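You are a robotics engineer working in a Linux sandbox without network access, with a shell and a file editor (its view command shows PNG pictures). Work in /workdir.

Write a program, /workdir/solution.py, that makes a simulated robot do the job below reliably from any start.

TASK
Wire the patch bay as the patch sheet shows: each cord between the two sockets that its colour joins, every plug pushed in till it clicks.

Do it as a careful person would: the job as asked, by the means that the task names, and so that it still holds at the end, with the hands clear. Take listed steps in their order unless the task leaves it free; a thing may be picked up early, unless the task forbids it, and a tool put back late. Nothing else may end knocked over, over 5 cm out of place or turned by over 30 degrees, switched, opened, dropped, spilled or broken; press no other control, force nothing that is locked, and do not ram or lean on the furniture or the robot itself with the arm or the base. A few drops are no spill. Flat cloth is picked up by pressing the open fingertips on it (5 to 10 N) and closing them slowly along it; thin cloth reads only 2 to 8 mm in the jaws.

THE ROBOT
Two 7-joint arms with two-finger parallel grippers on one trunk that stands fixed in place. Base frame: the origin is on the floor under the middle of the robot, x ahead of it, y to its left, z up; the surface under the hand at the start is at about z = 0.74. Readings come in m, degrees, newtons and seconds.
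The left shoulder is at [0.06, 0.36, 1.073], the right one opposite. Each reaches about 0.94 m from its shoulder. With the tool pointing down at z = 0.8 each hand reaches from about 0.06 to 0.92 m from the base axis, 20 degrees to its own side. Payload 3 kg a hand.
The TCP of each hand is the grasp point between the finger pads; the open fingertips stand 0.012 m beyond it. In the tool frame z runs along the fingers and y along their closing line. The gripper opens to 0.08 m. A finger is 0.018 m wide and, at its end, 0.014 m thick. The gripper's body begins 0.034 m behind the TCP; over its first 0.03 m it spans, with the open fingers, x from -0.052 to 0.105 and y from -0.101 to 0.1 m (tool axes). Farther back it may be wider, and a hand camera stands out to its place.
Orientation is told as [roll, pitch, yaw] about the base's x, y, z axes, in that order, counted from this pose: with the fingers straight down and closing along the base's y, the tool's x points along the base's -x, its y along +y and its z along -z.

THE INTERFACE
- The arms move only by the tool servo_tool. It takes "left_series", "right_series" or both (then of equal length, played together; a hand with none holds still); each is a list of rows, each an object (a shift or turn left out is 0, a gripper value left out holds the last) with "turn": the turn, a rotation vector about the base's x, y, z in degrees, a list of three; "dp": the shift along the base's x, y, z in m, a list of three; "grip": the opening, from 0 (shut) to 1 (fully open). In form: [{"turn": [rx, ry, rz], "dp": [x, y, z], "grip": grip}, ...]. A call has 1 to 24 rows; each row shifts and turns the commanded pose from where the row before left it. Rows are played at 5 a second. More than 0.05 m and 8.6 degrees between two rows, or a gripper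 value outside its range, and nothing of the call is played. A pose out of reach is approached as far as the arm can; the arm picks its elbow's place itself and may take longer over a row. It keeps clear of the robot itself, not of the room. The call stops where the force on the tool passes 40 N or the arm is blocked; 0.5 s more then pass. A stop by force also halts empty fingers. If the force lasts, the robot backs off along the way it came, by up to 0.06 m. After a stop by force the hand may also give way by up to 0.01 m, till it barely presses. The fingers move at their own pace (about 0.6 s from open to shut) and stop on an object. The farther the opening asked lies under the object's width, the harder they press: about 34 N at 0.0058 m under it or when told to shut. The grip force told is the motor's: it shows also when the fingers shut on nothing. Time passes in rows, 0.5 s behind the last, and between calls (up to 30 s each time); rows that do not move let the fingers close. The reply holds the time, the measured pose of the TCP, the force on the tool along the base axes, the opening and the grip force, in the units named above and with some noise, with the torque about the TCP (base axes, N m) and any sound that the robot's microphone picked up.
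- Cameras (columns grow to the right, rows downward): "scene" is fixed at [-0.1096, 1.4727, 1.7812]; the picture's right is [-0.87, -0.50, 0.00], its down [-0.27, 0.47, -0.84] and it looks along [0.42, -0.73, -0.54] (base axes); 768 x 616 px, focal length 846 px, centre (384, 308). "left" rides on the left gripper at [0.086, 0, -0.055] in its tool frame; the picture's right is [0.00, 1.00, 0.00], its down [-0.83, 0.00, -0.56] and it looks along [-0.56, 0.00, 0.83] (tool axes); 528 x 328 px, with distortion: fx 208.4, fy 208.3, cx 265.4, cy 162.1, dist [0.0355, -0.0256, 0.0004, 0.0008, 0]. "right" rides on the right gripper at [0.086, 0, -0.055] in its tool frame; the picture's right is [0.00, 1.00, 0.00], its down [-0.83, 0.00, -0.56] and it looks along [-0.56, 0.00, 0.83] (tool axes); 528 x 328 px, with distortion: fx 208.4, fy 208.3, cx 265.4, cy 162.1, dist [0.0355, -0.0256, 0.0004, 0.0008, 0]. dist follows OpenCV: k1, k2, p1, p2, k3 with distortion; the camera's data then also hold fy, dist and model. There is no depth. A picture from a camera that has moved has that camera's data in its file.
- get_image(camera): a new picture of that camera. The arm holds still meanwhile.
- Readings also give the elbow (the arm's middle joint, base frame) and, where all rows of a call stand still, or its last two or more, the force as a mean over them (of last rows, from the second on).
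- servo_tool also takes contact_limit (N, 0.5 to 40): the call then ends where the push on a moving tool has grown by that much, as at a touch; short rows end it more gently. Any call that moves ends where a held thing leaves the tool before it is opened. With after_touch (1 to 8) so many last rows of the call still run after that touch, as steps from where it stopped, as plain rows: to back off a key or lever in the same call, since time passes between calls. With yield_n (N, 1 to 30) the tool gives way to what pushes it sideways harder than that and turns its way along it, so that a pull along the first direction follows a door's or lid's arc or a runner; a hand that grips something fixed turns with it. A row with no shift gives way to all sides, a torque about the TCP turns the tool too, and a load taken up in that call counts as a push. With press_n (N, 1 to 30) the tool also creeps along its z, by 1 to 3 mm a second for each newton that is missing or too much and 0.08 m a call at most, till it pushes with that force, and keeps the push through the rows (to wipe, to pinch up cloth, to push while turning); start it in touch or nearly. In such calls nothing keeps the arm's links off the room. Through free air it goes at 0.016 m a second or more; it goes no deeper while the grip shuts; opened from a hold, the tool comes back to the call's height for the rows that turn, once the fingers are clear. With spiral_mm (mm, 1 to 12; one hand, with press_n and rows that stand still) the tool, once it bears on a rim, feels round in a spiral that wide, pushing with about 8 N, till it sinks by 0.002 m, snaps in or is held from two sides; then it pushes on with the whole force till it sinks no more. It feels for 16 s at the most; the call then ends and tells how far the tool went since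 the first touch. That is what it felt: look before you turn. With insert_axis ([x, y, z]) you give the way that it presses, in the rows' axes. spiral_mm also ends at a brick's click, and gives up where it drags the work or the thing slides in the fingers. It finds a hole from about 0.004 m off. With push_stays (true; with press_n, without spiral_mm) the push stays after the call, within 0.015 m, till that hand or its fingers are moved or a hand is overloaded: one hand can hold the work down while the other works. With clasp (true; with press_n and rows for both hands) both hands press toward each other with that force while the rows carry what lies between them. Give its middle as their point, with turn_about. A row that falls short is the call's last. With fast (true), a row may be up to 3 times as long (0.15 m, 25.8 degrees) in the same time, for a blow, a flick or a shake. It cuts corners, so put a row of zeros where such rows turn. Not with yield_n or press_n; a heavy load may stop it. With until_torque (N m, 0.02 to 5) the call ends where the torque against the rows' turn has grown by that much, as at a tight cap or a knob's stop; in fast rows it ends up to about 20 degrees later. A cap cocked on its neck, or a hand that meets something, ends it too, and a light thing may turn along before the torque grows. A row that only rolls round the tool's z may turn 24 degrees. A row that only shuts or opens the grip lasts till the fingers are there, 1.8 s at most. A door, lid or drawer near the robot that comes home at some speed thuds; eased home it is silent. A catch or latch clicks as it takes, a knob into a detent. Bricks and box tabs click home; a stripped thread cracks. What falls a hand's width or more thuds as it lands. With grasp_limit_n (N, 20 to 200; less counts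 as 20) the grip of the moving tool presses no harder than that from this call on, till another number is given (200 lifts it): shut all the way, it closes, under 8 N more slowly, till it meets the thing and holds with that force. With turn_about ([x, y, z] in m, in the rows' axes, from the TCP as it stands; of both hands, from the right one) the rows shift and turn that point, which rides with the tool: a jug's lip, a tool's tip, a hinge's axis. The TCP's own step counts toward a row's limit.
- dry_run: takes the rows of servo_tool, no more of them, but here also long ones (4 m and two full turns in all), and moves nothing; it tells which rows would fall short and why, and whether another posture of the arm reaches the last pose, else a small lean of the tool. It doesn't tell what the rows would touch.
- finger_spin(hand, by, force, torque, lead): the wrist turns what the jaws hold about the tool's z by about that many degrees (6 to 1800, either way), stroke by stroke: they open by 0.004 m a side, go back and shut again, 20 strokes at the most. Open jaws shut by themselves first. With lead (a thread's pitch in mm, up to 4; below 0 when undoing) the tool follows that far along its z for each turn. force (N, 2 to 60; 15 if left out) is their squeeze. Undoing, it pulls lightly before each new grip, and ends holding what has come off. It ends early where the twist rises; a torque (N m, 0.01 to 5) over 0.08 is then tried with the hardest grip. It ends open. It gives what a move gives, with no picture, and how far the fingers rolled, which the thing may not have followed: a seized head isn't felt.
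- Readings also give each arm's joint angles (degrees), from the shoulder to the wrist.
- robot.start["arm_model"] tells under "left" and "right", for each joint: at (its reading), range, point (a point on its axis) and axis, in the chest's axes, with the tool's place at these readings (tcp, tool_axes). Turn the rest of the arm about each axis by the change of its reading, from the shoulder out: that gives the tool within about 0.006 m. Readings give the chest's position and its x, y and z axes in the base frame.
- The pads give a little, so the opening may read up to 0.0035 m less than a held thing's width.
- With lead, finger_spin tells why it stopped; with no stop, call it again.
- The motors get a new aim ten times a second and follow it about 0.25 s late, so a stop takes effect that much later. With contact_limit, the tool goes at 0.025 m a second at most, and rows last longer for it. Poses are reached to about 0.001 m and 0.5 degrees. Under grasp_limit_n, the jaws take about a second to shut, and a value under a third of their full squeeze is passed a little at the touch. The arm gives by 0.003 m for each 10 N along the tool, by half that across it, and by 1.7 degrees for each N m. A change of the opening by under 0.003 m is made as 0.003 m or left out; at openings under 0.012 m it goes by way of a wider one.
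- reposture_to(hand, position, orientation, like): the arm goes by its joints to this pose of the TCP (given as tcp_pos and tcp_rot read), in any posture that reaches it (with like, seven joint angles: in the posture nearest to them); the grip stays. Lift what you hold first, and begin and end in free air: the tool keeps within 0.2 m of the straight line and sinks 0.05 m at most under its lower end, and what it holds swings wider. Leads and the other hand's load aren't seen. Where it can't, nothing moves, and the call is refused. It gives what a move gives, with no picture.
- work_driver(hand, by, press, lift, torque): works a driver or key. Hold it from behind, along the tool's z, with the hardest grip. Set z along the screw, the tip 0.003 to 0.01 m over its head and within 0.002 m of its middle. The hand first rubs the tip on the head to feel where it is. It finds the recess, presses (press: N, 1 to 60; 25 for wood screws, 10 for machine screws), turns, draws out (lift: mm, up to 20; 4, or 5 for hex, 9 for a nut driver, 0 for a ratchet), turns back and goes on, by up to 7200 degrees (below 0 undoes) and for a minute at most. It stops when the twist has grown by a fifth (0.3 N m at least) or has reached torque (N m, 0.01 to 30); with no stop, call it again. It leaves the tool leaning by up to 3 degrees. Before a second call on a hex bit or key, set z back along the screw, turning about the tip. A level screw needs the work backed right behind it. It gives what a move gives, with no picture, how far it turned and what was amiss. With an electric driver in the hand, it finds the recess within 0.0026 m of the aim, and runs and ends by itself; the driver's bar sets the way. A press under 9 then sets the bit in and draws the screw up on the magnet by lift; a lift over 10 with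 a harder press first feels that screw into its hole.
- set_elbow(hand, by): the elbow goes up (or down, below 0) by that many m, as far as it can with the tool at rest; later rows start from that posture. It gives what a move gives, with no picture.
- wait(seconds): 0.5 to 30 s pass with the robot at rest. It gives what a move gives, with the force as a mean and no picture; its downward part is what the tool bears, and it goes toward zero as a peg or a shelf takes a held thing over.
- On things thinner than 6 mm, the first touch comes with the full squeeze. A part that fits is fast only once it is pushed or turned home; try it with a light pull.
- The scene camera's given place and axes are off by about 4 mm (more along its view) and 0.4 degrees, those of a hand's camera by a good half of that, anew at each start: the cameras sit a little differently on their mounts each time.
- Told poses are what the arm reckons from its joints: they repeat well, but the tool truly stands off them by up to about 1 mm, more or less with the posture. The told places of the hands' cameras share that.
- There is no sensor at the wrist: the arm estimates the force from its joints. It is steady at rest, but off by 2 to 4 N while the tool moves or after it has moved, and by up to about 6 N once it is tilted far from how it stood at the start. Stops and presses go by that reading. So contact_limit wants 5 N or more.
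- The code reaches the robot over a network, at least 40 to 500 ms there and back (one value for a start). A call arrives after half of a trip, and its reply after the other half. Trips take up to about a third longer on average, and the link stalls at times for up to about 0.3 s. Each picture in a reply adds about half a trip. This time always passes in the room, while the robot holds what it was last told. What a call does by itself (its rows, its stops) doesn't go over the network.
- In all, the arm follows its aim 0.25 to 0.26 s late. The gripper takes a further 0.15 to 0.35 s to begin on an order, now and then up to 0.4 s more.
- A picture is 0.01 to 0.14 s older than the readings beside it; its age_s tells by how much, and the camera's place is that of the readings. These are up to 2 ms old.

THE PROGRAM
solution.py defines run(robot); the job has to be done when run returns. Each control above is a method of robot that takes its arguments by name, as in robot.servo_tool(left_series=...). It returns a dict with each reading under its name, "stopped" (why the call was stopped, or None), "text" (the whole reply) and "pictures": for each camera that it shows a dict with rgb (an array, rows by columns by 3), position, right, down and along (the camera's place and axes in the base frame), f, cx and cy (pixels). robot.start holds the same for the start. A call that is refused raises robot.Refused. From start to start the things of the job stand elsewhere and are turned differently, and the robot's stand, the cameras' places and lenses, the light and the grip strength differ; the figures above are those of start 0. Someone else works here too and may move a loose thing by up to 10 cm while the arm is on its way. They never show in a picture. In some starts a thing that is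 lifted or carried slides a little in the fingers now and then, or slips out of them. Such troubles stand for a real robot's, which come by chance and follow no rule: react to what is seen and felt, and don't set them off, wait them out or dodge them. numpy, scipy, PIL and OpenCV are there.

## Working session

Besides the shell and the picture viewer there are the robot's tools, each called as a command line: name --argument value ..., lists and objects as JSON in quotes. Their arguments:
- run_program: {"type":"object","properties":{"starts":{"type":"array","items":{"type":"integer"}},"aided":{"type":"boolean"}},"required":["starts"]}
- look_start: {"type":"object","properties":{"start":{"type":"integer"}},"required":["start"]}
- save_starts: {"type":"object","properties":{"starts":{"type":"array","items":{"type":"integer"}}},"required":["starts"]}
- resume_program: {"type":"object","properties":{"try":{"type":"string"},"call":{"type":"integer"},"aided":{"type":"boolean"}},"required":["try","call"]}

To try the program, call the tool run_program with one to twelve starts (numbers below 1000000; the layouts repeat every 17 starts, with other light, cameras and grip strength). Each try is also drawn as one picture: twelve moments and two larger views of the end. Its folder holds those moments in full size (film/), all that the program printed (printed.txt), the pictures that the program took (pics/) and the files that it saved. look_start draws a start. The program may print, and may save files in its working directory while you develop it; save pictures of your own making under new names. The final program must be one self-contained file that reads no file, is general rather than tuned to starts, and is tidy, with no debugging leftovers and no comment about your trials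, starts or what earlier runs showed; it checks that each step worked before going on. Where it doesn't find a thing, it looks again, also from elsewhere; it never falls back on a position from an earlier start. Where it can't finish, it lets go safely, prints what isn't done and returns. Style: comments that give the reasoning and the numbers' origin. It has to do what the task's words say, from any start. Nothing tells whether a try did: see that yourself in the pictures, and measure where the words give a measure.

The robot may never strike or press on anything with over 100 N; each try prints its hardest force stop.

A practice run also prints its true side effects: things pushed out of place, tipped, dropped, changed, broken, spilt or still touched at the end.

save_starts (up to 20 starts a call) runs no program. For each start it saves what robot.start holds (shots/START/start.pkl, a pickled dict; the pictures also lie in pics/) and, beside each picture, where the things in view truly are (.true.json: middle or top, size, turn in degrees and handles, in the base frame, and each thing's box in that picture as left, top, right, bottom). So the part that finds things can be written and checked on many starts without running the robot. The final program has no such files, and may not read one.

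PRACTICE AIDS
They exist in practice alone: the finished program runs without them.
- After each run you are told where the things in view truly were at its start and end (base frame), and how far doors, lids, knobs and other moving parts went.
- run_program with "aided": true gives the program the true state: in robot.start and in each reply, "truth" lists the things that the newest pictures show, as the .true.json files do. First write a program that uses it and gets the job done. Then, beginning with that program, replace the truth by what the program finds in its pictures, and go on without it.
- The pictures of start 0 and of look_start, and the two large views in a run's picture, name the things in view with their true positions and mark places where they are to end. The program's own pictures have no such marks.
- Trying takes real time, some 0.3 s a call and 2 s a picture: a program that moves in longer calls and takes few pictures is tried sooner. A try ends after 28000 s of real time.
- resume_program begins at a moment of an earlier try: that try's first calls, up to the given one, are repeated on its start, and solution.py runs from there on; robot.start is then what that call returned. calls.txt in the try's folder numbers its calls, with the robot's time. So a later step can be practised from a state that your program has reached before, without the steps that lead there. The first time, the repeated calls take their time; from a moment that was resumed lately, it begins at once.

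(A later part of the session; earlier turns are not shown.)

```bash
cd /workdir && sed -n 1,330p src/80_job.py
```

```text
# ---------------------------------------------------------------------------
# The job
# ---------------------------------------------------------------------------
# A cord is springy, and with one end plugged in its other end would come to rest where no hand has room. So both
# plugs are taken first: one hand picks a plug up and lets the cord hang, and the other hand takes the hanging plug.

EYE_HEIGHT = 1.12             # of a camera that looks down on the cords, its fingers at the free height
HANG_OFFSET = 0.058           # how far the stiff cord holds its hanging plug out beyond the held plug's tail
ON_BARREL = (0.0115, 0.0155)  # what the jaws read on a barrel: 0.014 less the pads' give
ON_PINCH = (0.002, 0.0075)    # on the pin or the cord
OVER_ARCHES = 1.07            # TCP height at which a held plug's tip clears the cords that are in
MOST_TOUCHES = 35             # in search of a hole; about ten find it from 0.01 m off
MOST_STEPS = 36               # for a cord, which takes four if all goes well


class Job:
    def __init__(self, robot):
        self.rig = Rig(robot)
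        self.bay = self.sheet = self.wiring = None
        self.seated = {}          # socket: colour
        self.colour = None        # of the cord in work
        self.goals = {}           # hand: its socket for that cord, the hand that plugs in first coming first
        self.slants = {}          # hand: {slant at which it can reach its socket: cost}
        self.holds = {}           # hand: its plug, in the tool frame
        self.widths = {}          # hand: what its jaws read when they took that plug
        self.doubted = set()      # hands whose hold won't do for plugging in
        self.ways_out = {}        # hand: poses that lead back into free air
        self.last_seen = {}       # colour: where to look first for its loose plugs
        self.failed = []          # grasps that did not work
        self.hangings = 0         # in a row, without a catch
        self.setbacks = 0         # with the cord in work

    # -- Looking --------------------------------------------------------------

    def survey(self):
        """Find the bay, calibrate the cameras on it, read the sheet and see where the cords lie."""
        rig = self.rig
        sides = {hand: [rig.look_from(hand, [0.56, 0.42 * s, EYE_HEIGHT], 30)] for hand, s in SIDE.items()}
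        for hand, s in SIDE.items():
            sides[hand].append(rig.look_from(hand, [0.56, 0.18 * s, EYE_HEIGHT], 20))
        views = [view for pair in sides.values() for view in pair]
        readings = []
        for attempt, (hand, s) in itertools.product(range(3), SIDE.items()):
            rough = find_bay(views)
            x, y = rough.origin[:2] if rough else (0.65, 0.1 * s * attempt)
            rig.park(OTHER[hand])
            x -= 0.04 * attempt
            views.append(rig.look_from(hand, [x - 0.03, y + 0.14 * s, 1.09], 0, yaw=-70 * s))
            views.append(rig.look_from(hand, [x - 0.04, y + 0.02 * s, 1.09], 15, yaw=-20 * s))
            if len(readings) < 2:
                readings.append(rig.look_from(hand, [x - 0.06, y + 0.04 * s * attempt, 1.16], -20))
            if hand == "right" and rough and (fit := fit_bay(rough, views)):
                self.bay, rig.mounts = fit
                break
        else:
            raise Setback("the patch bay was not found")
        self.read_wiring(readings)
        for pair in sides.values():
            for view in pair:
                add_evidence(view, self.bay, self.sheet)
            self.take_stock(pair)

    def read_wiring(self, views):
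        """Two pictures have to agree on the wiring."""
        found = []
        shifts = iter([(0, 0.12), (0, -0.12), (-0.08, 0), (0.05, 0.05), (-0.08, 0.25), (-0.08, -0.25)])
        while True:
            if views:
                view = views.pop()
                view.remount(self.rig.mounts[view.hand])
            elif shift := next(shifts, None):
                camera = np.r_[self.bay.origin[:2] + shift - [0.06, 0], 1.16]
                view = self.rig.look_from(self.clear_for(camera), camera, -25)
            else:
                raise Setback("the patch sheet could not be read")
            if reading := read_sheet(view):
                if reading[1] in found:
                    self.sheet, self.wiring = reading
                    return
                found.append(reading[1])

    def clear_for(self, point, hand=None):
        """The hand for work at a point; the other one gets out of its way."""
        hand = hand or ("left" if point[1] > 0 else "right")
        self.rig.park(OTHER[hand])
        return hand

    def bare_room(self):
        return Room(self.bay, self.sheet, self.seated)

    def take_stock(self, views):
        """The loose plugs and the cords that the views show."""
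        loose = []
        for colour in self.wiring:
            if free_ends := 2 - list(self.seated.values()).count(colour):
                plugs = self.loose_plugs(views, colour)[:free_ends]
                if plugs:
                    self.last_seen[colour] = np.mean([p.middle for p in plugs if p.score > plugs[0].score - 0.3], 0)
                loose += plugs
        return Room(self.bay, self.sheet, self.seated, loose, trace_cords(*views[:2]))

    def loose_plugs(self, views, colour):
        return [plug for plug in find_plugs(views, colour) if all(
            np.linalg.norm(plug.middle - self.bay.socket(s) - SHOULDER * UP) > 0.015 for s in self.seated)]

    def look_at(self, point):
        """Two pictures from above, 0.16 m apart and askew, so that cords along x and along y both get a depth."""
        hand = self.clear_for(point)
        views = []
        for dx, dy in ((-0.08, -0.065), (0.01, 0.065)):
            camera = np.array([np.clip(point[0], 0.44, 0.64) + dx, point[1] + dy * SIDE[hand], EYE_HEIGHT])
            # The camera looks 34 degrees ahead of the fingers; the point should show a little over the middle.
            ahead = np.degrees(np.arctan2(point[0] - camera[0], EYE_HEIGHT - TABLE))
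            views.append(self.rig.look_from(hand, camera, np.clip(26 - ahead, 0, 30)))
            add_evidence(views[-1], self.bay, self.sheet)
        return views

    def locate(self, colour):
        """(room, loose plugs of that colour): first where they were last seen, then all over the table."""
        x, y, _ = self.bay.origin
        search = [(x - 0.1, y + 0.1), (x - 0.1, y - 0.1), (0.5, 0.4), (0.5, -0.4), (0.7, 0.45), (0.7, -0.45),
                  (0.38, 0.1), (0.38, -0.1), (x + 0.08, y)]
        places = ([self.last_seen[colour]] if colour in self.last_seen else []) + [np.array(p) for p in search]
        for place in places:
            for _ in range(2):
                room = self.take_stock(self.look_at(place))
                plugs = [p for p in room.loose if p.colour == colour]
                if sure := [p for p in plugs if p.score > 0.52]:      # two plugs that touch score about 0.6
                    return room, sure
                if not plugs:
                    break
                place = plugs[0].middle + [0.03, 0.02, 0]     # a doubtful match: look again, a little from the side
        for hand in SIDE:
            self.shake_out(self.clear_for(None, hand))
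        raise Setback(f"no loose {colour} plug was found")

    def glance(self, hand):
        view = self.rig.picture(hand)
        add_evidence(view, self.bay, self.sheet)
        return view

    def examine(self):
        """Look at the seated plugs from the front, and strike off those that have come out."""
        popped, unseen, empty = self.rig.heard("pop"), set(self.seated), set()
        for half in (range(COLUMNS // 2), range(COLUMNS // 2, COLUMNS)):
            for ahead, aside in ((0.22, 0.06), (0.22, -0.06), (0.14, 0.12), (0.14, -0.12)):
                if sockets := [s for s in unseen if s[1] in half]:
                    y = np.mean([self.bay.socket(s)[1] for s in sockets]) + aside
                    hand = self.clear_for(None, "right" if half[0] else "left")
                    view = self.rig.look_from(hand, [self.bay.origin[0] - ahead, y, 1.25 - ahead], -10, yaw=-150 * aside)
                    add_evidence(view, self.bay, self.sheet)
                    unseen -= {s for s in sockets if plug_shows(view, self.seated[s], self.bay.socket(s))}
                    empty |= {s for s in sockets if find_socket(view, self.bay.socket(s), 0.003) is not None}
        note("examine", popped, list(unseen), list(empty))
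        # Cords may hide a plug; one that has clicked does not come out without a sound.
        for socket in unseen if popped else unseen & empty:
            print(f"The {self.seated.pop(socket)} plug has come out again.")

    # -- Taking hold ----------------------------------------------------------

    def pick(self):
        """Take one of the cord's plugs off the table, after a last look from close by."""
        rig, colour = self.rig, self.colour
        room, plugs = self.locate(colour)
        grasps = [grasp for plug, hand, pinch in itertools.product(plugs, SIDE, (None, *PINCHES))
                  for grasp in plan_grasps(room, hand, rig.arms[hand], plug, pinch)]
        for grasp in grasps:      # a hold that doesn't suit has to be changed, and what has failed once may fail again
            grasp.cost += 0.5 * self.slants[grasp.hand].get(grasp.slant, 12)
            grasp.cost += sum(2 + 4 * (abs(grasp.slant - failed.slant) < 20) for failed in self.failed
                              if failed.pinch == grasp.pinch and np.linalg.norm(grasp.plug.middle - failed.plug.middle) < 0.015)
        if not (grasp := cheapest(grasps)):
            raise Setback(f"there is no room to take a {colour} plug")
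        note("pick", colour, [p.score for p in plugs], grasp.plug.middle, grasp.hand, grasp.pose[3:], grasp.slant, grasp.opening, grasp.cost, grasp.pinch, grasp.shared)
        hand = self.clear_for(None, grasp.hand)
        self.failed.append(grasp)
        rig.travel(hand, shifted(grasp.pose, STAND_OFF * grasp.out), opening=grasp.opening, step=0.035)
        plug = refine([self.glance(hand)], grasp.plug, 0.003, 0.08, level=True)       # one picture can't tell the height
        note("close", plug.score, (plug.middle - grasp.plug.middle) * 1e3, angle_between(plug.pin, grasp.plug.pin))
        if plug.score < 0.45:
            raise Setback(f"the {colour} plug is no longer where it was")
        plug.middle = plug.at(FIT_SHORT)
        grasp = cheapest(g for g in plan_grasps(room, hand, rig.arms[hand], plug, grasp.pinch)
                         if g.slant == grasp.slant and rig.miss(hand, shifted(g.pose, STAND_OFF * g.out)) < 0.035)
        if not grasp:
            raise Setback(f"there is no room to take the {colour} plug")
        self.ways_out = {hand: [shifted(grasp.pose, 0.03 * grasp.out + 0.03 * UP)]}
        rig.move(hand, shifted(grasp.pose, 0.02 * grasp.out), within=0.0012, step=0.015, opening=grasp.opening)
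        stopped = rig.servo(hand, grasp.pose, step=0.003, contact_limit=TOUCH)
        if stopped: note("down", rig.pose(hand) - grasp.pose)
        if (short := rig.miss(hand, grasp.pose)) > 0.0055:        # resting on a cord, the fingers still reach the axis
            raise Setback(f"the fingers met something on their way to the {colour} plug")
        held = in_hand(rig.pose(hand), plug)
        held = Plug(colour, held.middle * [1, 0, 1], held.pin * [1, 0, 1])        # closing centres it and lines it up
        self.grip(hand, held, ON_PINCH if grasp.pinch else ON_BARREL)
        if short > 0.003 or grasp.pinch or grasp.shared:          # this hand then lets go again, in front of the bay
            self.doubted.add(hand)
        self.carry({hand: self.ways_out.pop(hand)}, step=0.012)
        self.failed.pop()

    def grip(self, hand, held, widths=ON_BARREL):
        self.rig.set_opening(hand, 0)
        note("grip", self.rig.width(hand))
        peek(self.rig, hand, "taken", held)
        if not widths[0] < self.rig.width(hand) < widths[1]:
            raise Setback(f"the {hand} hand missed the {held.colour} plug")
        self.holds[hand], self.widths[hand] = held, min(self.rig.width(hand), 2 * BARREL)
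        self.doubted.discard(hand)

    def has_plug(self, hand):
        return self.rig.width(hand) > 0.7 * self.widths[hand]

    def plugged(self):
        """The hands whose end of the cord is in."""
        return [hand for hand, socket in self.goals.items() if socket in self.seated]

    def tethered(self):
        return len(self.holds) + len(self.plugged()) == 2

    def carry(self, ways, step=0.03, within=0.01):
        """Held at both ends, a cord that catches on something is taut at once; so it goes slowly and stops at a pull."""
        self.rig.go(ways, step=step, within=within, **({"contact_limit": TAUT} if self.tethered() else {}))
        for hand, held in self.holds.items():
            self.last_seen[held.colour] = self.rig.pose(hand)[:3]
            if not self.has_plug(hand):
                raise Setback(f"the {held.colour} plug slipped out of the {hand} hand")

    def station(self, taker):
        """The spot on the table over which a hand takes a hanging plug: clear of the bay by that hand's bulk."""
        x, y, _ = self.bay.origin
        x = min(x - (0.2 if self.goals[taker][0] == BACK else 0.15), 0.47)
        return np.array([x, y / 2 + 0.03 * SIDE[OTHER[taker]], TABLE])

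    def aside(self, taker, distance, yaw):
        """A pose beside the station, where the hand can turn about without its camera meeting the cord."""
        return np.r_[self.station(taker) + [-0.02, distance * SIDE[taker], 0.13], yaw, 0, 0]

    def hang(self, hand):
        """Lift the whole cord, pass in front of the bay and let its free plug hang still over the station."""
        here, held = self.rig.pose(hand), self.holds[hand]
        slant = slant_of(held)
        yaw = leaning(hand, held, 90 if slant > 0 else 120 if self.goals[hand][0] == BACK else 35)
        # What has failed is tried differently: steps of the golden ratio never repeat themselves.
        variety = 0.618 * self.setbacks % 1
        yaw += 60 * variety * np.sign(MID_YAW[hand] - yaw)        # shows the cord's bends from another side
        # With the held plug nearly level its cord droops in a plain arc; over an upright one it would loop.
        angles = np.array([yaw, 80 * np.sign(slant) - slant, 0])
        offset = HANG_OFFSET + max(-held.at(TAIL) @ held.pin, 0.009)
        over = (self.station(OTHER[hand]) - offset * np.sign(slant) * turn(UP, yaw)[:, 0])[:2]
        # The tip hangs 0.38 to 0.42 m below the hand. Set down, it stops swinging; lifted slowly, it stays still.
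        high, down, up = (np.r_[over, TABLE + height, angles] for height in (0.46, 0.37 - 0.03 * variety, 0.43))
        # High up, the far side of the bay and the other arm's side are out of reach.
        x, y = here[0] if here[2] < 0.95 else min(here[0], 0.55), SIDE[hand] * max(SIDE[hand] * here[1], -0.08)
        easy = np.clip([here[3], yaw], MID_YAW[hand] - 100, MID_YAW[hand] + 100)
        way = [np.r_[x, (2 * here[1] + y) / 3, max(here[2], 0.95), easy[0], (here[4] + high[4]) / 2, 0],
               np.r_[(x + 2 * high[0]) / 3, y, high[2], easy.mean(), high[4:]], high]
        self.hangings += 1
        self.carry({hand: way}, within=0.02)
        self.rig.straighten(hand, 0.1)
        self.carry({hand: [down]}, step=0.015)
        self.carry({hand: [up]}, step=0.0008 if self.setbacks else 0.0025)

    def find_hanging(self, hand):
        """(hanging plug, its cord), from two places at the side. A second picture from each tells if it is still."""
        spot, pictures = self.station(hand) + 0.07 * UP, []
        # The right forearm bulges towards the other hand, so it keeps further off where it has the reach to.
        extra, way = 0.06 * (hand == "right"), []
        for inward, distance in ((55, 0.23), (110, 0.23 + extra))[::-1 if self.goals[hand][0] == BACK else 1]:
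            angles = np.array([-SIDE[hand] * inward, -25, 0])
            pose = np.r_[spot + 0.02 * UP - tool_axes(angles) @ (distance * CAMERA_ALONG + CAMERA_AT), angles]
            way = [shifted((way[-1] + pose) / 2, [0, -extra, 0]), pose] if way else [pose]
            self.rig.move(hand, *way, within=0.02, opening=FULL_OPENING)
            pictures.append([self.glance(hand), self.glance(hand)])
        self.rig.move(hand, self.aside(hand, 0.2, angles[0]), within=0.02)
        found = []
        for views in zip(*pictures):
            plugs = [find_hanging_white(views, spot)] if self.colour == "white" else self.loose_plugs(views, self.colour)
            note("hanging", [((p.middle - spot) * 1e3, p.pin, p.score) for p in plugs])
            found += [p for p in plugs if p.score > 0.45 and np.linalg.norm(p.middle - spot) < 0.12][:1]
        self.hangings += not found                # then the cord has most likely caught on the hand
        if len(found) < 2 or np.linalg.norm(found[0].middle - found[1].middle) > min(0.0035 + 0.001 * self.setbacks, 0.007):
            raise Setback(f"the {self.colour} plug was not seen hanging still")
        plug = Plug(self.colour, (found[0].middle + found[1].middle) / 2, found[0].pin + found[1].pin)
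        return plug, follow_cord(views, plug)

    def take_hanging(self):
        """The free hand takes the other end of the cord."""
        rig, (carrier,) = self.rig, self.holds
        hand = OTHER[self.clear_for(None, carrier)]
        self.hang(carrier)
        self.ways_out = {hand: [self.aside(hand, 0.33, -60 * SIDE[hand])]}
        plug, cord = self.find_hanging(hand)
        grasp = plan_hanging_grasp(self.bare_room(), hand, rig.arms[hand], plug, cord, self.goals[hand][0], self.slants[hand],
                                   leeway=2 * self.setbacks)
        if not grasp:
            raise Setback(f"the {self.colour} cord hangs in the hand's way")
        note("take", hand, grasp.pose[3:], slant_of(grasp.held), grasp.gap, grasp.cost)
        aside = self.aside(hand, 0.2, grasp.pose[3]) + [0, 0, 0, 0, 10, 0]
        self.ways_out = {hand: [self.aside(hand, 0.33, grasp.pose[3])]}
        rig.move(hand, aside, within=0.02)
        rig.straighten(hand, 0.05)
        way = rig.swerve(hand, grasp.start)
        rig.move(hand, *way, step=0.035)
        self.ways_out[hand][:0] = [*way[::-1], aside]
        rig.move(hand, grasp.pose, step=0.01, within=0.001)
        peek(rig, hand, "round", in_hand(rig.pose(hand), plug))
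        self.grip(hand, grasp.held)
        self.ways_out, self.hangings = {}, 0
        self.lead_clear(hand, carrier)

    def lead_clear(self, taker, carrier):
        """The cord runs up beside the taker's camera. It is led further aside, and then out in front of that camera, before
        the hands come level, or it would hook behind it."""
        rig, (x, y, _) = self.rig, self.bay.origin
        if self.goals[taker][0] == FRONT:
            place = np.array([min(x - 0.17, 0.47), y / 2 + 0.09 * SIDE[taker], 0.92])
            places = {taker: np.r_[place, leaning(taker, self.holds[taker], 15), min(rig.pose(taker)[4], 58), 0],
                      carrier: np.r_[place + [0.13, 0.18 * SIDE[carrier], 0.15], self.bearing(carrier)]}
        else:
            aside = 0.07 * SIDE[taker] * turn(UP, rig.pose(taker)[3])[:, 1]
            self.carry({carrier: [shifted(rig.pose(carrier), aside - 0.02 * UP)]}, step=0.025, within=0.03)
            place = np.array([x - 0.16, y / 2 + 0.02 * SIDE[taker], 0.9])
            places = {taker: np.r_[place, self.bearing(taker)],
                      carrier: np.r_[place + [-0.11, 0.09 * SIDE[carrier], 0.25], rig.pose(carrier)[3:]]}
        self.carry({hand: rig.swerve(hand, place) for hand, place in places.items()}, step=0.025, within=0.03)

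    def side_by_side(self, height):
        """The hands that hold the cord go in front of the bay, 0.25 m apart, the one for the back row a little ahead."""
        x, y, _ = self.bay.origin
```

```bash
cd /workdir && sed -n 331,700p src/80_job.py
```

```text
        places = {hand: np.r_[x - (0.15 if self.goals[hand][0] == BACK else 0.21), y / 2 + 0.125 * SIDE[hand], height,
                              self.bearing(hand)] for hand in self.holds}
        self.carry({hand: self.rig.swerve(hand, place) for hand, place in places.items()}, step=0.025, within=0.02)
        for hand in self.holds:
            self.rig.straighten(hand, 0.1)

    def bearing(self, hand):
        """Turned much as at its socket, so that the cord leads away from the camera. Close to the trunk, the hand for the
        front row can lean only a little."""
        held = self.holds[hand]
        if slant_of(held) > 0:
            return np.array([leaning(hand, held, 90), -20, 0])
        if self.goals[hand][0] == BACK:
            return np.array([leaning(hand, held, LEAN[BACK]), min(-slant_of(held), 66), 0])
        return np.array([leaning(hand, held, 0), 20, 0])

    def let_go(self, hand):
        """Lay the held plug on the table in front of the bay, or as near to that as its cord allows, and open."""
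        rig = self.rig
        if not self.plugged():
            with contextlib.suppress(Setback):
                self.side_by_side(0.93)
        pose = rig.pose(hand)
        pose[0] = min(pose[0], self.bay.origin[0] - 0.16)
        below = max(self.holds.pop(hand).at(TIP)[2], 0.017)
        rig.servo(hand, pose, np.r_[pose[:2], TABLE + below + 0.008, pose[3], 0, 0], step=0.015, contact_limit=TAUT)
        rig.set_opening(hand, FULL_OPENING / 2)
        self.shake_out(hand)
        self.hangings = 0

    def shake_out(self, hand):
        """A cord may have caught behind an empty hand's camera. Over the table, with the camera turned down, it slides off.
        While the other hand has that cord, this one draws away before it turns; at a pull, the other lets go."""
        rig, (x, y, _) = self.rig, self.bay.origin
        aside = max(SIDE[hand] * y / 2 + 0.27, SIDE[hand] * rig.pose(OTHER[hand])[1] + 0.3)
        down = np.array([min(x - 0.17, 0.47), aside * SIDE[hand], 0.98, -95 * SIDE[hand], -62, 0])
        care = {"contact_limit": TAUT} if self.holds else {}
        pulled = rig.rise(hand, down[2], **care)
        if care and not pulled:
            pulled = rig.servo(hand, np.r_[down[:3], rig.pose(hand)[3:]], **care)
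        if not (care and pulled):
            rig.straighten(hand, 0.1)
            pulled = rig.servo(hand, *rig.swerve(hand, down), opening=FULL_OPENING, **care)
        if care and pulled:
            note("pulled", hand, rig.pose(hand))
            holder, _ = self.holds.popitem()
            rig.set_opening(holder, FULL_OPENING / 2)
            self.shake_out(hand)
            self.shake_out(holder)
        rig.park(hand)

    # -- Plugging in ----------------------------------------------------------

    def plan(self, hand, held):
        """How a hand gets a plug, held so, into its socket; None if it can't."""
        socket = self.goals[hand]
        room = Room(self.bay, self.sheet, {s: colour for s, colour in self.seated.items() if s != socket})
        return plan_insertion(room, hand, self.rig.arms[hand], held, socket)

    def plug_in_first(self, insertion):
        """Both hands bring the cord over the arches of those that are in, and down on either side of them. The other
        hand keeps in front and to its own side, near enough for the 0.37 m of cord to stay slack."""
        hand, other = insertion.hand, OTHER[insertion.hand]
        way = [np.r_[insertion.way_in[:2], OVER_ARCHES, insertion.pose[3], self.bearing(hand)[1:]], insertion.way_in,
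               shifted(insertion.pose, HOVER * UP)]
        escort = [np.r_[pose[:2] + [-0.19, 0.11 * SIDE[other]], z, self.bearing(other)]
                  for pose, z in zip(way, (OVER_ARCHES, 1.01, 0.96))]
        self.side_by_side(OVER_ARCHES)
        for leg, step in enumerate((0.03, 0.025, 0.015)):
            self.ways_out = {hand: way[:leg][::-1], other: escort[:leg][::-1]} if leg else {}
            self.carry({hand: [way[leg]], other: [escort[leg]]}, step=step)
        self.insert(insertion)

    def plug_in_second(self, insertion):
        hand = insertion.hand
        self.rig.straighten(hand, 0.05)
        self.carry({hand: self.rig.swerve(hand, insertion.way_in)}, step=0.02)
        self.ways_out = {hand: [insertion.way_in]}
        self.carry({hand: [shifted(insertion.pose, HOVER * UP)]}, step=0.015)
        self.insert(insertion)

    def insert(self, insertion):
        """From over the socket: find it, push the plug home and let go."""
        hand = insertion.hand
        note("plan", self.colour, insertion.socket, hand, insertion.pose[3], slant_of(self.holds[hand]), insertion.regrip, insertion.cost)
        self.doubted.add(hand)
        peek(self.rig, hand, "hover", self.holds[hand])
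        self.rig.heard("snap")
        for sweep in (0, 0.018, 0.024):           # a neighbour's barrel is met at 0.029
            if sweep:
                self.draw_out(insertion)
            if self.push_home(insertion, self.find_hole(insertion, sweep)):
                self.seated[insertion.socket] = self.colour
                return self.release(hand)
        raise Setback(f"the {self.colour} plug did not click")

    def push_home(self, insertion, askew):
        """True at the click. A plug that is held askew would bind, so it is taken anew if it was not quite where it
        should be, or if the first push fails. The spring takes 20 to 27 N, and the arm gives 0.012 m under that."""
        hand = insertion.hand
        for attempt in range(3):
            if attempt or askew or insertion.regrip:
                self.take_again(insertion)
            if attempt == 2:
                self.work_in(hand, 30)
            else:
                self.rig.servo(hand, shifted(self.rig.pose(hand), -0.027 * UP), step=0.0015, contact_limit=28 + 3 * attempt)
                note("push", attempt, self.rig.pose(hand)[2] - insertion.pose[2], self.rig.reading[hand + "_wrist_force"], self.rig.reading["stopped"], self.rig.sounds)
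            if self.rig.heard("snap"):
                return True
        return False

    def draw_out(self, insertion):
        """A plug that won't go home most likely has a cord under its shoulder. It is lifted till that cord slips off."""
        hand = insertion.hand
        self.take_again(insertion)
        insertion.pose = holding(self.holds[hand], self.bay.socket(insertion.socket) + SHOULDER * UP, insertion.pose[3])
        insertion.regrip = False
        self.carry({hand: [shifted(insertion.pose, (HOVER + 0.05) * UP)]}, step=0.004)
        self.rig.heard("pop")
        peek(self.rig, hand, "hover", self.holds[hand])

    def find_hole(self, insertion, sweep):
        """Touch down till the pin is well in; True if it did not slip in at once. The touches are light, and straight
        down: dragged over the rim, the plug would swing round in the fingers. With a sweep, the tip first feels the
        height of the socket's nut and, just over it, pushes any cord that far away in a spiral."""
        rig, hand, search = self.rig, insertion.hand, HoleSearch()
        on_rim, lean = shifted(insertion.pose, PIN_LENGTH * UP), lean_of(insertion.pose)
        axes, clear, stroke = np.array([lean, np.cross(UP, lean), UP]), 0.003, PIN_LENGTH - DETENT

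        def pose_at(along, across, height):
            return shifted(on_rim, np.array([along, across, height]) @ axes)

        def offset():
            return axes @ (rig.pose(hand) - on_rim)[:3]

        def touch(along, across):
            nonlocal clear
            height = max(clear, offset()[2])
            self.carry({hand: [pose_at(*offset()[:2], height), pose_at(along, across, height)]}, step=0.008, within=0.0007)
            rig.servo(hand, pose_at(along, across, search.likeliest()[2] - stroke), step=0.002, contact_limit=8)
            clear = max(clear, offset()[2] + 0.005)
            return search.learn(offset())

        if sweep:
            for angle in (0, 120, 240):
                touch(*0.005 * turn(UP, angle)[:2, 0])
                note("feel", np.round(offset() * 1e3, 1), np.round(search.likeliest() * 1e3, 1))
            height = search.likeliest()[2] + 0.001
            spiral = [pose_at(*share * sweep * turn(UP, 1080 * share)[:2, 0], height) for share in np.linspace(0, 1, 37)]
            rig.servo(hand, pose_at(*offset()[:2], height), *spiral, step=0.013, contact_limit=TOUCH)
            peek(self.rig, hand, "hover", self.holds[hand])
        for touches in range(MOST_TOUCHES):
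            along, across, _ = search.likeliest()
            chance = touch(along, across)
            note("peck", np.round(offset() * 1e3, 1), chance, np.round(search.likeliest() * 1e3, 1))
            rim = search.likeliest()[2]
            if chance > 0.93:
                if jammed := offset()[2] > rim - 0.014:       # the plug leans: bring the hand back over its tip
                    rig.servo(hand, pose_at(0.3 * along, across, rim - stroke), step=0.002, contact_limit=12)
                    note("ease", np.round(offset() * 1e3, 1))
                if offset()[2] > rim - 0.012:
                    self.work_in(hand, 10)
                if offset()[2] < rim - 0.008:
                    self.holds[hand].middle += rim * self.holds[hand].pin
                    return jammed or touches > 0
        raise Setback(f"the {self.colour} plug did not find its socket")

    def take_again(self, insertion):
        """With the pin in its socket: loosen the fingers, so that the plug stands true, and take it anew."""
        rig, hand = self.rig, insertion.hand
        held = self.holds.pop(hand)
        middle = rig.pose(hand)[:3] + tool_axes(rig.pose(hand)[3:]) @ held.middle
        mouth, held = self.bay.socket(insertion.socket), ideal_hold(self.colour, STEEP_SLANT)
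        short = np.clip(middle[2] - mouth[2] - SHOULDER, DETENT - 0.001, DETENT + 0.003)
        rig.set_opening(hand, OPENINGS[1])
        rig.servo(hand, holding(held, mouth + (SHOULDER + short) * UP, insertion.pose[3]), step=0.01)
        self.grip(hand, held, (ON_BARREL[0], 0.018))          # the socket may hold it a little askew
        self.doubted.add(hand)

    def work_in(self, hand, force):
        before = self.rig.pose(hand)
        reply = self.rig.call("servo_tool", **{hand + "_series": [{}] * 2}, press_n=force, spiral_mm=6, insert_axis=[0, 0, -1])
        note("press", force, reply["stopped"], self.rig.pose(hand) - before, reply.get("heard"))

    def release(self, hand):
        """Open, back off along the fingers and on to the leaning side, clear of the cords before the hand rights itself."""
        rig, pose = self.rig, self.rig.pose(hand)
        del self.holds[hand]
        self.ways_out = {}
        rig.set_opening(hand, OPENINGS[1])
        back = shifted(pose, -0.03 * tool_axes(pose[3:])[:, 2])
        out = shifted(back, 0.09 * free_side(pose) + 0.055 * UP)
        if rig.servo(hand, back, out, step=0.015, contact_limit=SNAG) or rig.rise(hand, FREE_HEIGHT, contact_limit=SNAG):
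            note("snag", rig.pose(hand) - pose)
            level = np.r_[out[:4], -10, 0]                    # the camera is under an arch; turned level, it slips out
            rig.servo(hand, level, shifted(level, 0.1 * free_side(pose)), step=0.015)
        rig.park(hand)

    def unplug(self, hand):
        """Pull a plug out again, to start over with its cord. The hand comes from above: with no cord of its own to push
        the arches aside, its camera would slip under them and hook them."""
        held = ideal_hold(self.colour, STEEP_SLANT)
        if not (insertion := self.plan(self.clear_for(None, hand), held)):
            raise Setback(f"there is no room to pull the {self.colour} plug out again")
        back = shifted(insertion.pose, -0.07 * tool_axes(insertion.pose[3:])[:, 2])
        self.rig.travel(hand, shifted(back, 0.08 * UP), opening=OPENINGS[1], step=0.035, within=0.03)
        self.ways_out = {hand: [back, shifted(back, 0.08 * UP)]}
        self.rig.move(hand, back, insertion.pose, step=0.01, within=0.001)
        self.grip(hand, held)
        self.ways_out = {}
        del self.seated[insertion.socket]
        self.carry({hand: [shifted(insertion.pose, HOVER * UP)]}, step=0.003)
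        self.rig.heard("pop")
        self.carry({hand: self.rig.swerve(hand, np.r_[insertion.pose[:2], OVER_ARCHES, self.bearing(hand)])}, step=0.02, within=0.03)
        self.side_by_side(OVER_ARCHES)

    # -- The whole job --------------------------------------------------------

    def undone(self):
        """The cords that are not wired yet, in working order."""
        return [cord for cord in working_order(self.wiring) if not all(socket in self.seated for socket in cord[1:])]

    def turn_to(self, colour, first, second):
        lead = "left" if first[1] < COLUMNS / 2 else "right"          # it leans out over its own end of the bay
        self.setbacks *= colour == self.colour
        self.colour, self.goals = colour, {lead: first, OTHER[lead]: second}
        self.slants = {hand: {slant: plan.cost for slant in GOOD_SLANTS if (plan := self.plan(hand, ideal_hold(colour, slant)))}
                       for hand in SIDE}

    def advance(self):
        """One step towards wiring the cord in work."""
        plugged = self.plugged()
        plans = {hand: hand not in self.doubted and self.plan(hand, self.holds[hand]) for hand in self.goals if hand in self.holds}
        unfit = [hand for hand, plan in plans.items() if not plan]
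        if not plans:
            return self.unplug(*plugged) if plugged else self.pick()
        if len(plans) + len(plugged) == 1:
            return self.take_hanging() if self.hangings < 4 else self.let_go(*plans)
        if unfit:
            return self.let_go(unfit[0])
        return (self.plug_in_second if plugged else self.plug_in_first)(next(iter(plans.values())))

    def recover(self):
        """Back into free air, the empty hands out of the way."""
        rig, ways, self.ways_out = self.rig, self.ways_out, {}
        self.holds = {hand: held for hand, held in self.holds.items() if self.has_plug(hand)}
        if self.tethered() and not self.doubted & set(self.holds):
            self.doubted.update(list(self.holds)[-1:])        # the cord has most likely caught on the hand that came last
        idle = [hand for hand in SIDE if hand not in self.holds and not rig.parked(hand)]
        for hand in idle:
            rig.set_opening(hand, max(rig.width(hand), OPENINGS[0]))
        for hand, way in ways.items():
            pose = rig.pose(hand)
            way.insert(0, np.r_[pose[:2], np.clip(way[0][2], pose[2], pose[2] + HOVER), pose[3:]])
        if ways:
            rig.play(ways, step=0.012, contact_limit=TAUT + 10)
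        for hand in idle:
            self.shake_out(hand)

    def wire(self):
        """Step by step, each cord till it is in or has used up its steps."""
        steps_left, troubled = dict.fromkeys(self.wiring, MOST_STEPS), False
        for _ in range(sum(steps_left.values())):
            try:
                if troubled:
                    self.recover()
                troubled = False
                if not self.holds:
                    scene(self.rig)
                    if "pop" in self.rig.sounds or not self.undone():
                        self.examine()
                    if not (cords := [cord for cord in self.undone() if steps_left[cord[0]] > 0]):
                        return
                    self.turn_to(*cords[0])
                steps_left[self.colour] -= 1
                if steps_left[self.colour] < 0:
                    self.let_go(next(iter(self.holds)))
                elif all(self.slants.values()):       # else a hand has no room at its socket
                    self.advance()
            except Setback as setback:
                print(f"Trying again: {setback}.")
                self.setbacks += 1
                troubled = True

    def finish(self):
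        while self.holds:
            self.let_go(next(iter(self.holds)))
        for hand in SIDE:
            self.rig.park(hand)


def run(robot):
    job = Job(robot)
    try:
        job.survey()
        job.wire()
    except Setback as setback:
        print(f"No cord is wired: {setback}.")
    with contextlib.suppress(Setback):
        job.finish()
    if job.wiring:
        left = ", ".join(colour for colour, _, _ in job.undone())
        print(f"Not wired: {left}." if left else "All cords are wired.")
```

```bash
cd /workdir && cat dev/s.sh; echo; W=170 dev/s.sh 024_start78 | head -150; cat dev/lv.py
```

```text
#!/bin/bash
# short notes: dev/s.sh run [exclude]
sed 's/the force on the tool changed by as much as was asked; the commanded pose now lies on the row.s line, as far along as the tool got/LIM/; s/PRINT Trying again: //; s/stopped in row/r/; s/stop.sound//; s/the commanded pose is now the measured one//' /workdir/runs/$1/notes.txt | grep -v -E "None snap|did not arrive \(r |${2:-peck|grip|close|hanging \(}" | sed -E 's/([0-9]\.[0-9]{3})[0-9]/\1/g; s/\.000//g' | cut -c1-${W:-170}

#30 t46 pick green (0.863, 0.842) [0.447 0.116 0.747] right [181.7 -16.0 0] -74 0.028 0.973 None False
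#49 t86 take left [85.0 77.8 -4.4] -66 0.027 2.84
#63 t139 plan green (0, 3) left 67.5 -66 True 2.08
#68 t145 ease [0.200 -0.600 -15.6]
#73 t154 push 0 -0.0015 (1.1, 1, -1.3) r 19 (left hand): LIM snap
#79 t179 plan green (1, 5) right 165 -74 False 1.65
#89 t192 ease [-1.9 0.400 -16.4]
#103 t227 pick blue (0.842, 0.775) [0.570 -0.323 0.747] right [-7.0 0 -0] 90 0.014 8.8 0.031 False
#121 t260 take left [-159.9 72.5 5.3] -74 0.030 2.01
#149 t340 take right [-97.7 57.2 -25.6] -66 0.025 2.94
#161 t393 plan blue (0, 4) right -60 -66 True 2.13
#172 t409 push 0 -0.0015 (0.4, -0.3, 4.3) r 18 (right hand): LIM snap
#178 t434 plan blue (1, 1) left -165 -74 False 1.61
#194 t469 pick white (0.882, 0.875) [0.577 0.400 0.747] left [-189.6 -24.0 0] -66 0.028 0.453 None False
#215 t509 take right [-67.5 71.6 8.0] -66 0.021 1.99
#228 t560 plan white (0, 5) right -67.5 -66 True 2.02
#240 t575 ease [2.0 -0.100 -15.6]
#245 t584 push 0 -5.32e-05 (0.7, -2.1, 5.2) r 19 (right hand): LIM snap
#252 t614 plan white (1, 7) left -165 -66.3 False 0.885
#266 t636    r 19 (left hand): the force on the tool passed its limit at 40 N (the readings are from after the stop);  snap
#266 t636 push 0 079 (3.3, 2.8, 5.4) r 19 (left hand): the force on the tool passed its limit at 40 N (the readings are from after the stop);  snap
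#275 t660 pick yellow (0.768, 0.754) [0.441 -0.337 0.747] right [173.3 -16.0 0] -74 0.028 0.706 None False
#295 t699 take left [92.5 67.6 2.8] -66 0.016 3.5
#308 t751 plan yellow (0, 1) left 75 -66 True 2.07
#318 t763 ease [1.2 0.100 -17.1]
#329 t804 plan yellow (1, 0) right 158 -74.1 False 1.27
#335 t811 ease [-0.100 0.200 -16.0]
#340 t821 push 0 -0.001 (-2.1, -2.3, 5.7) r 19 (right hand): LIM snap
#349 t845 pick red (0.717, 0.702) [0.674 0.338 0.747] left [-173.8 -24.0 0] -66 0.028 0.165 None False
#370 t887 take right [158.1 73.5 -7.2] -74 0.031 2.41
#383 t938 plan red (0, 0) left 67.5 -66 False 0.304
#388 t944 ease [-0.100 -0.200 -16.8]
#399 t982 plan red (1, 2) right 188 -74 False 2.18
#412 t1000 push 0 -0.0015 (3.3, 2.3, 5.2) r 19 (right hand): LIM snap
#421 t1024 pick orange (0.743, 0.687) [0.607 -0.340 0.752] right [245.5 -4.2 14.7] -74 0.028 4.03 None False
#421 t1024 stray right [0.690 -0.413 1.0 0 27.6 0.300] ([0.592 -0.336 1.0 245.5 -4.2 14.7], [0.592 -0.336 0.812 245.5 -4.2 14.7]) [-0.200 37.8 -6.1 67.1 1.3 102.8 -6.0]
#421 t1024 the right arm's joints would throw it off its way.
#430 t1041 pick orange (0.76, 0.696) [0.644 -0.350 0.747] right [108.0 -20.0 0] 110 0.021 6.9 None False
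#452 t1098 take left [-171.8 62.8 -7.5] -66 0.022 2.06
#484 t1198 the orange plug was not seen hanging still.
#504 t1254 the orange cord hangs in the hand's way.
#525 t1315 the orange plug was not seen hanging still.
#546 t1369 pick orange (0.802, 0.765) [0.467 -0.098 0.747] right [138.9 -16.0 0] -74 0.028 1.11 None False
#569 t1424 the orange plug was not seen hanging still.
#589 t1476 the orange plug was not seen hanging still.
#611 t1534 pick orange (0.684, 0.596) [0.512 -0.111 0.747] right [-1.4 -16.0 -0] -74 0.028 0.293 None False
#632 t1585 the orange cord hangs in the hand's way.
#652 t1639 the orange cord hangs in the hand's way.
#674 t1700 the orange cord hangs in the hand's way.
#695 t1757 the orange cord hangs in the hand's way.
#717 t1815 pick orange (0.724, 0.624) [0.516 -0.108 0.747] left [-43.6 -24.0 -0] -66 0.028 2.12 None False
#741 t1872 take right [-90.9 41.1 -34.9] -74 0.017 5.03
#755 t1931 plan orange (0, 7) right -75 -74 False 0.336
#760 t1937 ease [-1.0 0.400 -13.9]
#765 t1947 push 0 -0.0025 (1.2, -1.1, 6.3) r 18 (right hand): LIM snap
#771 t1974 plan orange (1, 4) left -180 -66 False 1.64
#777 t1984 push 0 0.0019 (4.2, 2.9, 0.7) r 19 (left hand): LIM snap
#792 t2016 examine False () ()
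#794 t2020 PRINT All cords are wired.
#794 t2020 real 4196 s
# lv.py run i,j,k|a-b cols [scale]
from data import *
L=Log(sys.argv[1]); idx=[]
for t in sys.argv[2].split(','):
    idx+=L.pics(*map(int,t.split('-'))) if '-' in t else [min(L.pics(),key=lambda i:abs(i-int(t)+0.1))]
k=float(sys.argv[4]) if len(sys.argv)>4 else 1; ims=[]
for i in idx:
    c,p=L.pic(i); im=p['rgb']
    if c=='scene':
        q=(np.array([float(os.environ.get("X",0.62)),L.reading(i)['left_tcp_pos'][1]*0+float(os.environ.get('Y',0)),float(os.environ.get("Z",0.85))])-p['position']); u=p['cx']+p['f']*q@p['right']/(q@p['along']); v=p['cy']+p['f']*q@p['down']/(q@p['along'])
        z=p['f']/(q@p['along'])*0.75/528
        im=cv2.warpAffine(im,np.array([[z,0,u-264*z],[0,z,v-164*z]]),(528,328),flags=cv2.WARP_INVERSE_MAP|cv2.INTER_CUBIC)
    im=np.clip(im*(135/np.percentile(im,60)),0,255).astype(np.uint8) if np.percentile(im,60)<110 and np.percentile(im,60)>60 else im
    im=cv2.resize(im,None,fx=k,fy=k,interpolation=cv2.INTER_CUBIC if k>1 else cv2.INTER_AREA)
    cv2.putText(im,f"{i} {c} {L.tags.get(i,{}).get('tag','')}",(5,18),0,0.6,(255,255,0),2); ims.append(im)
save('m',tile(ims,int(sys.argv[3])))
```

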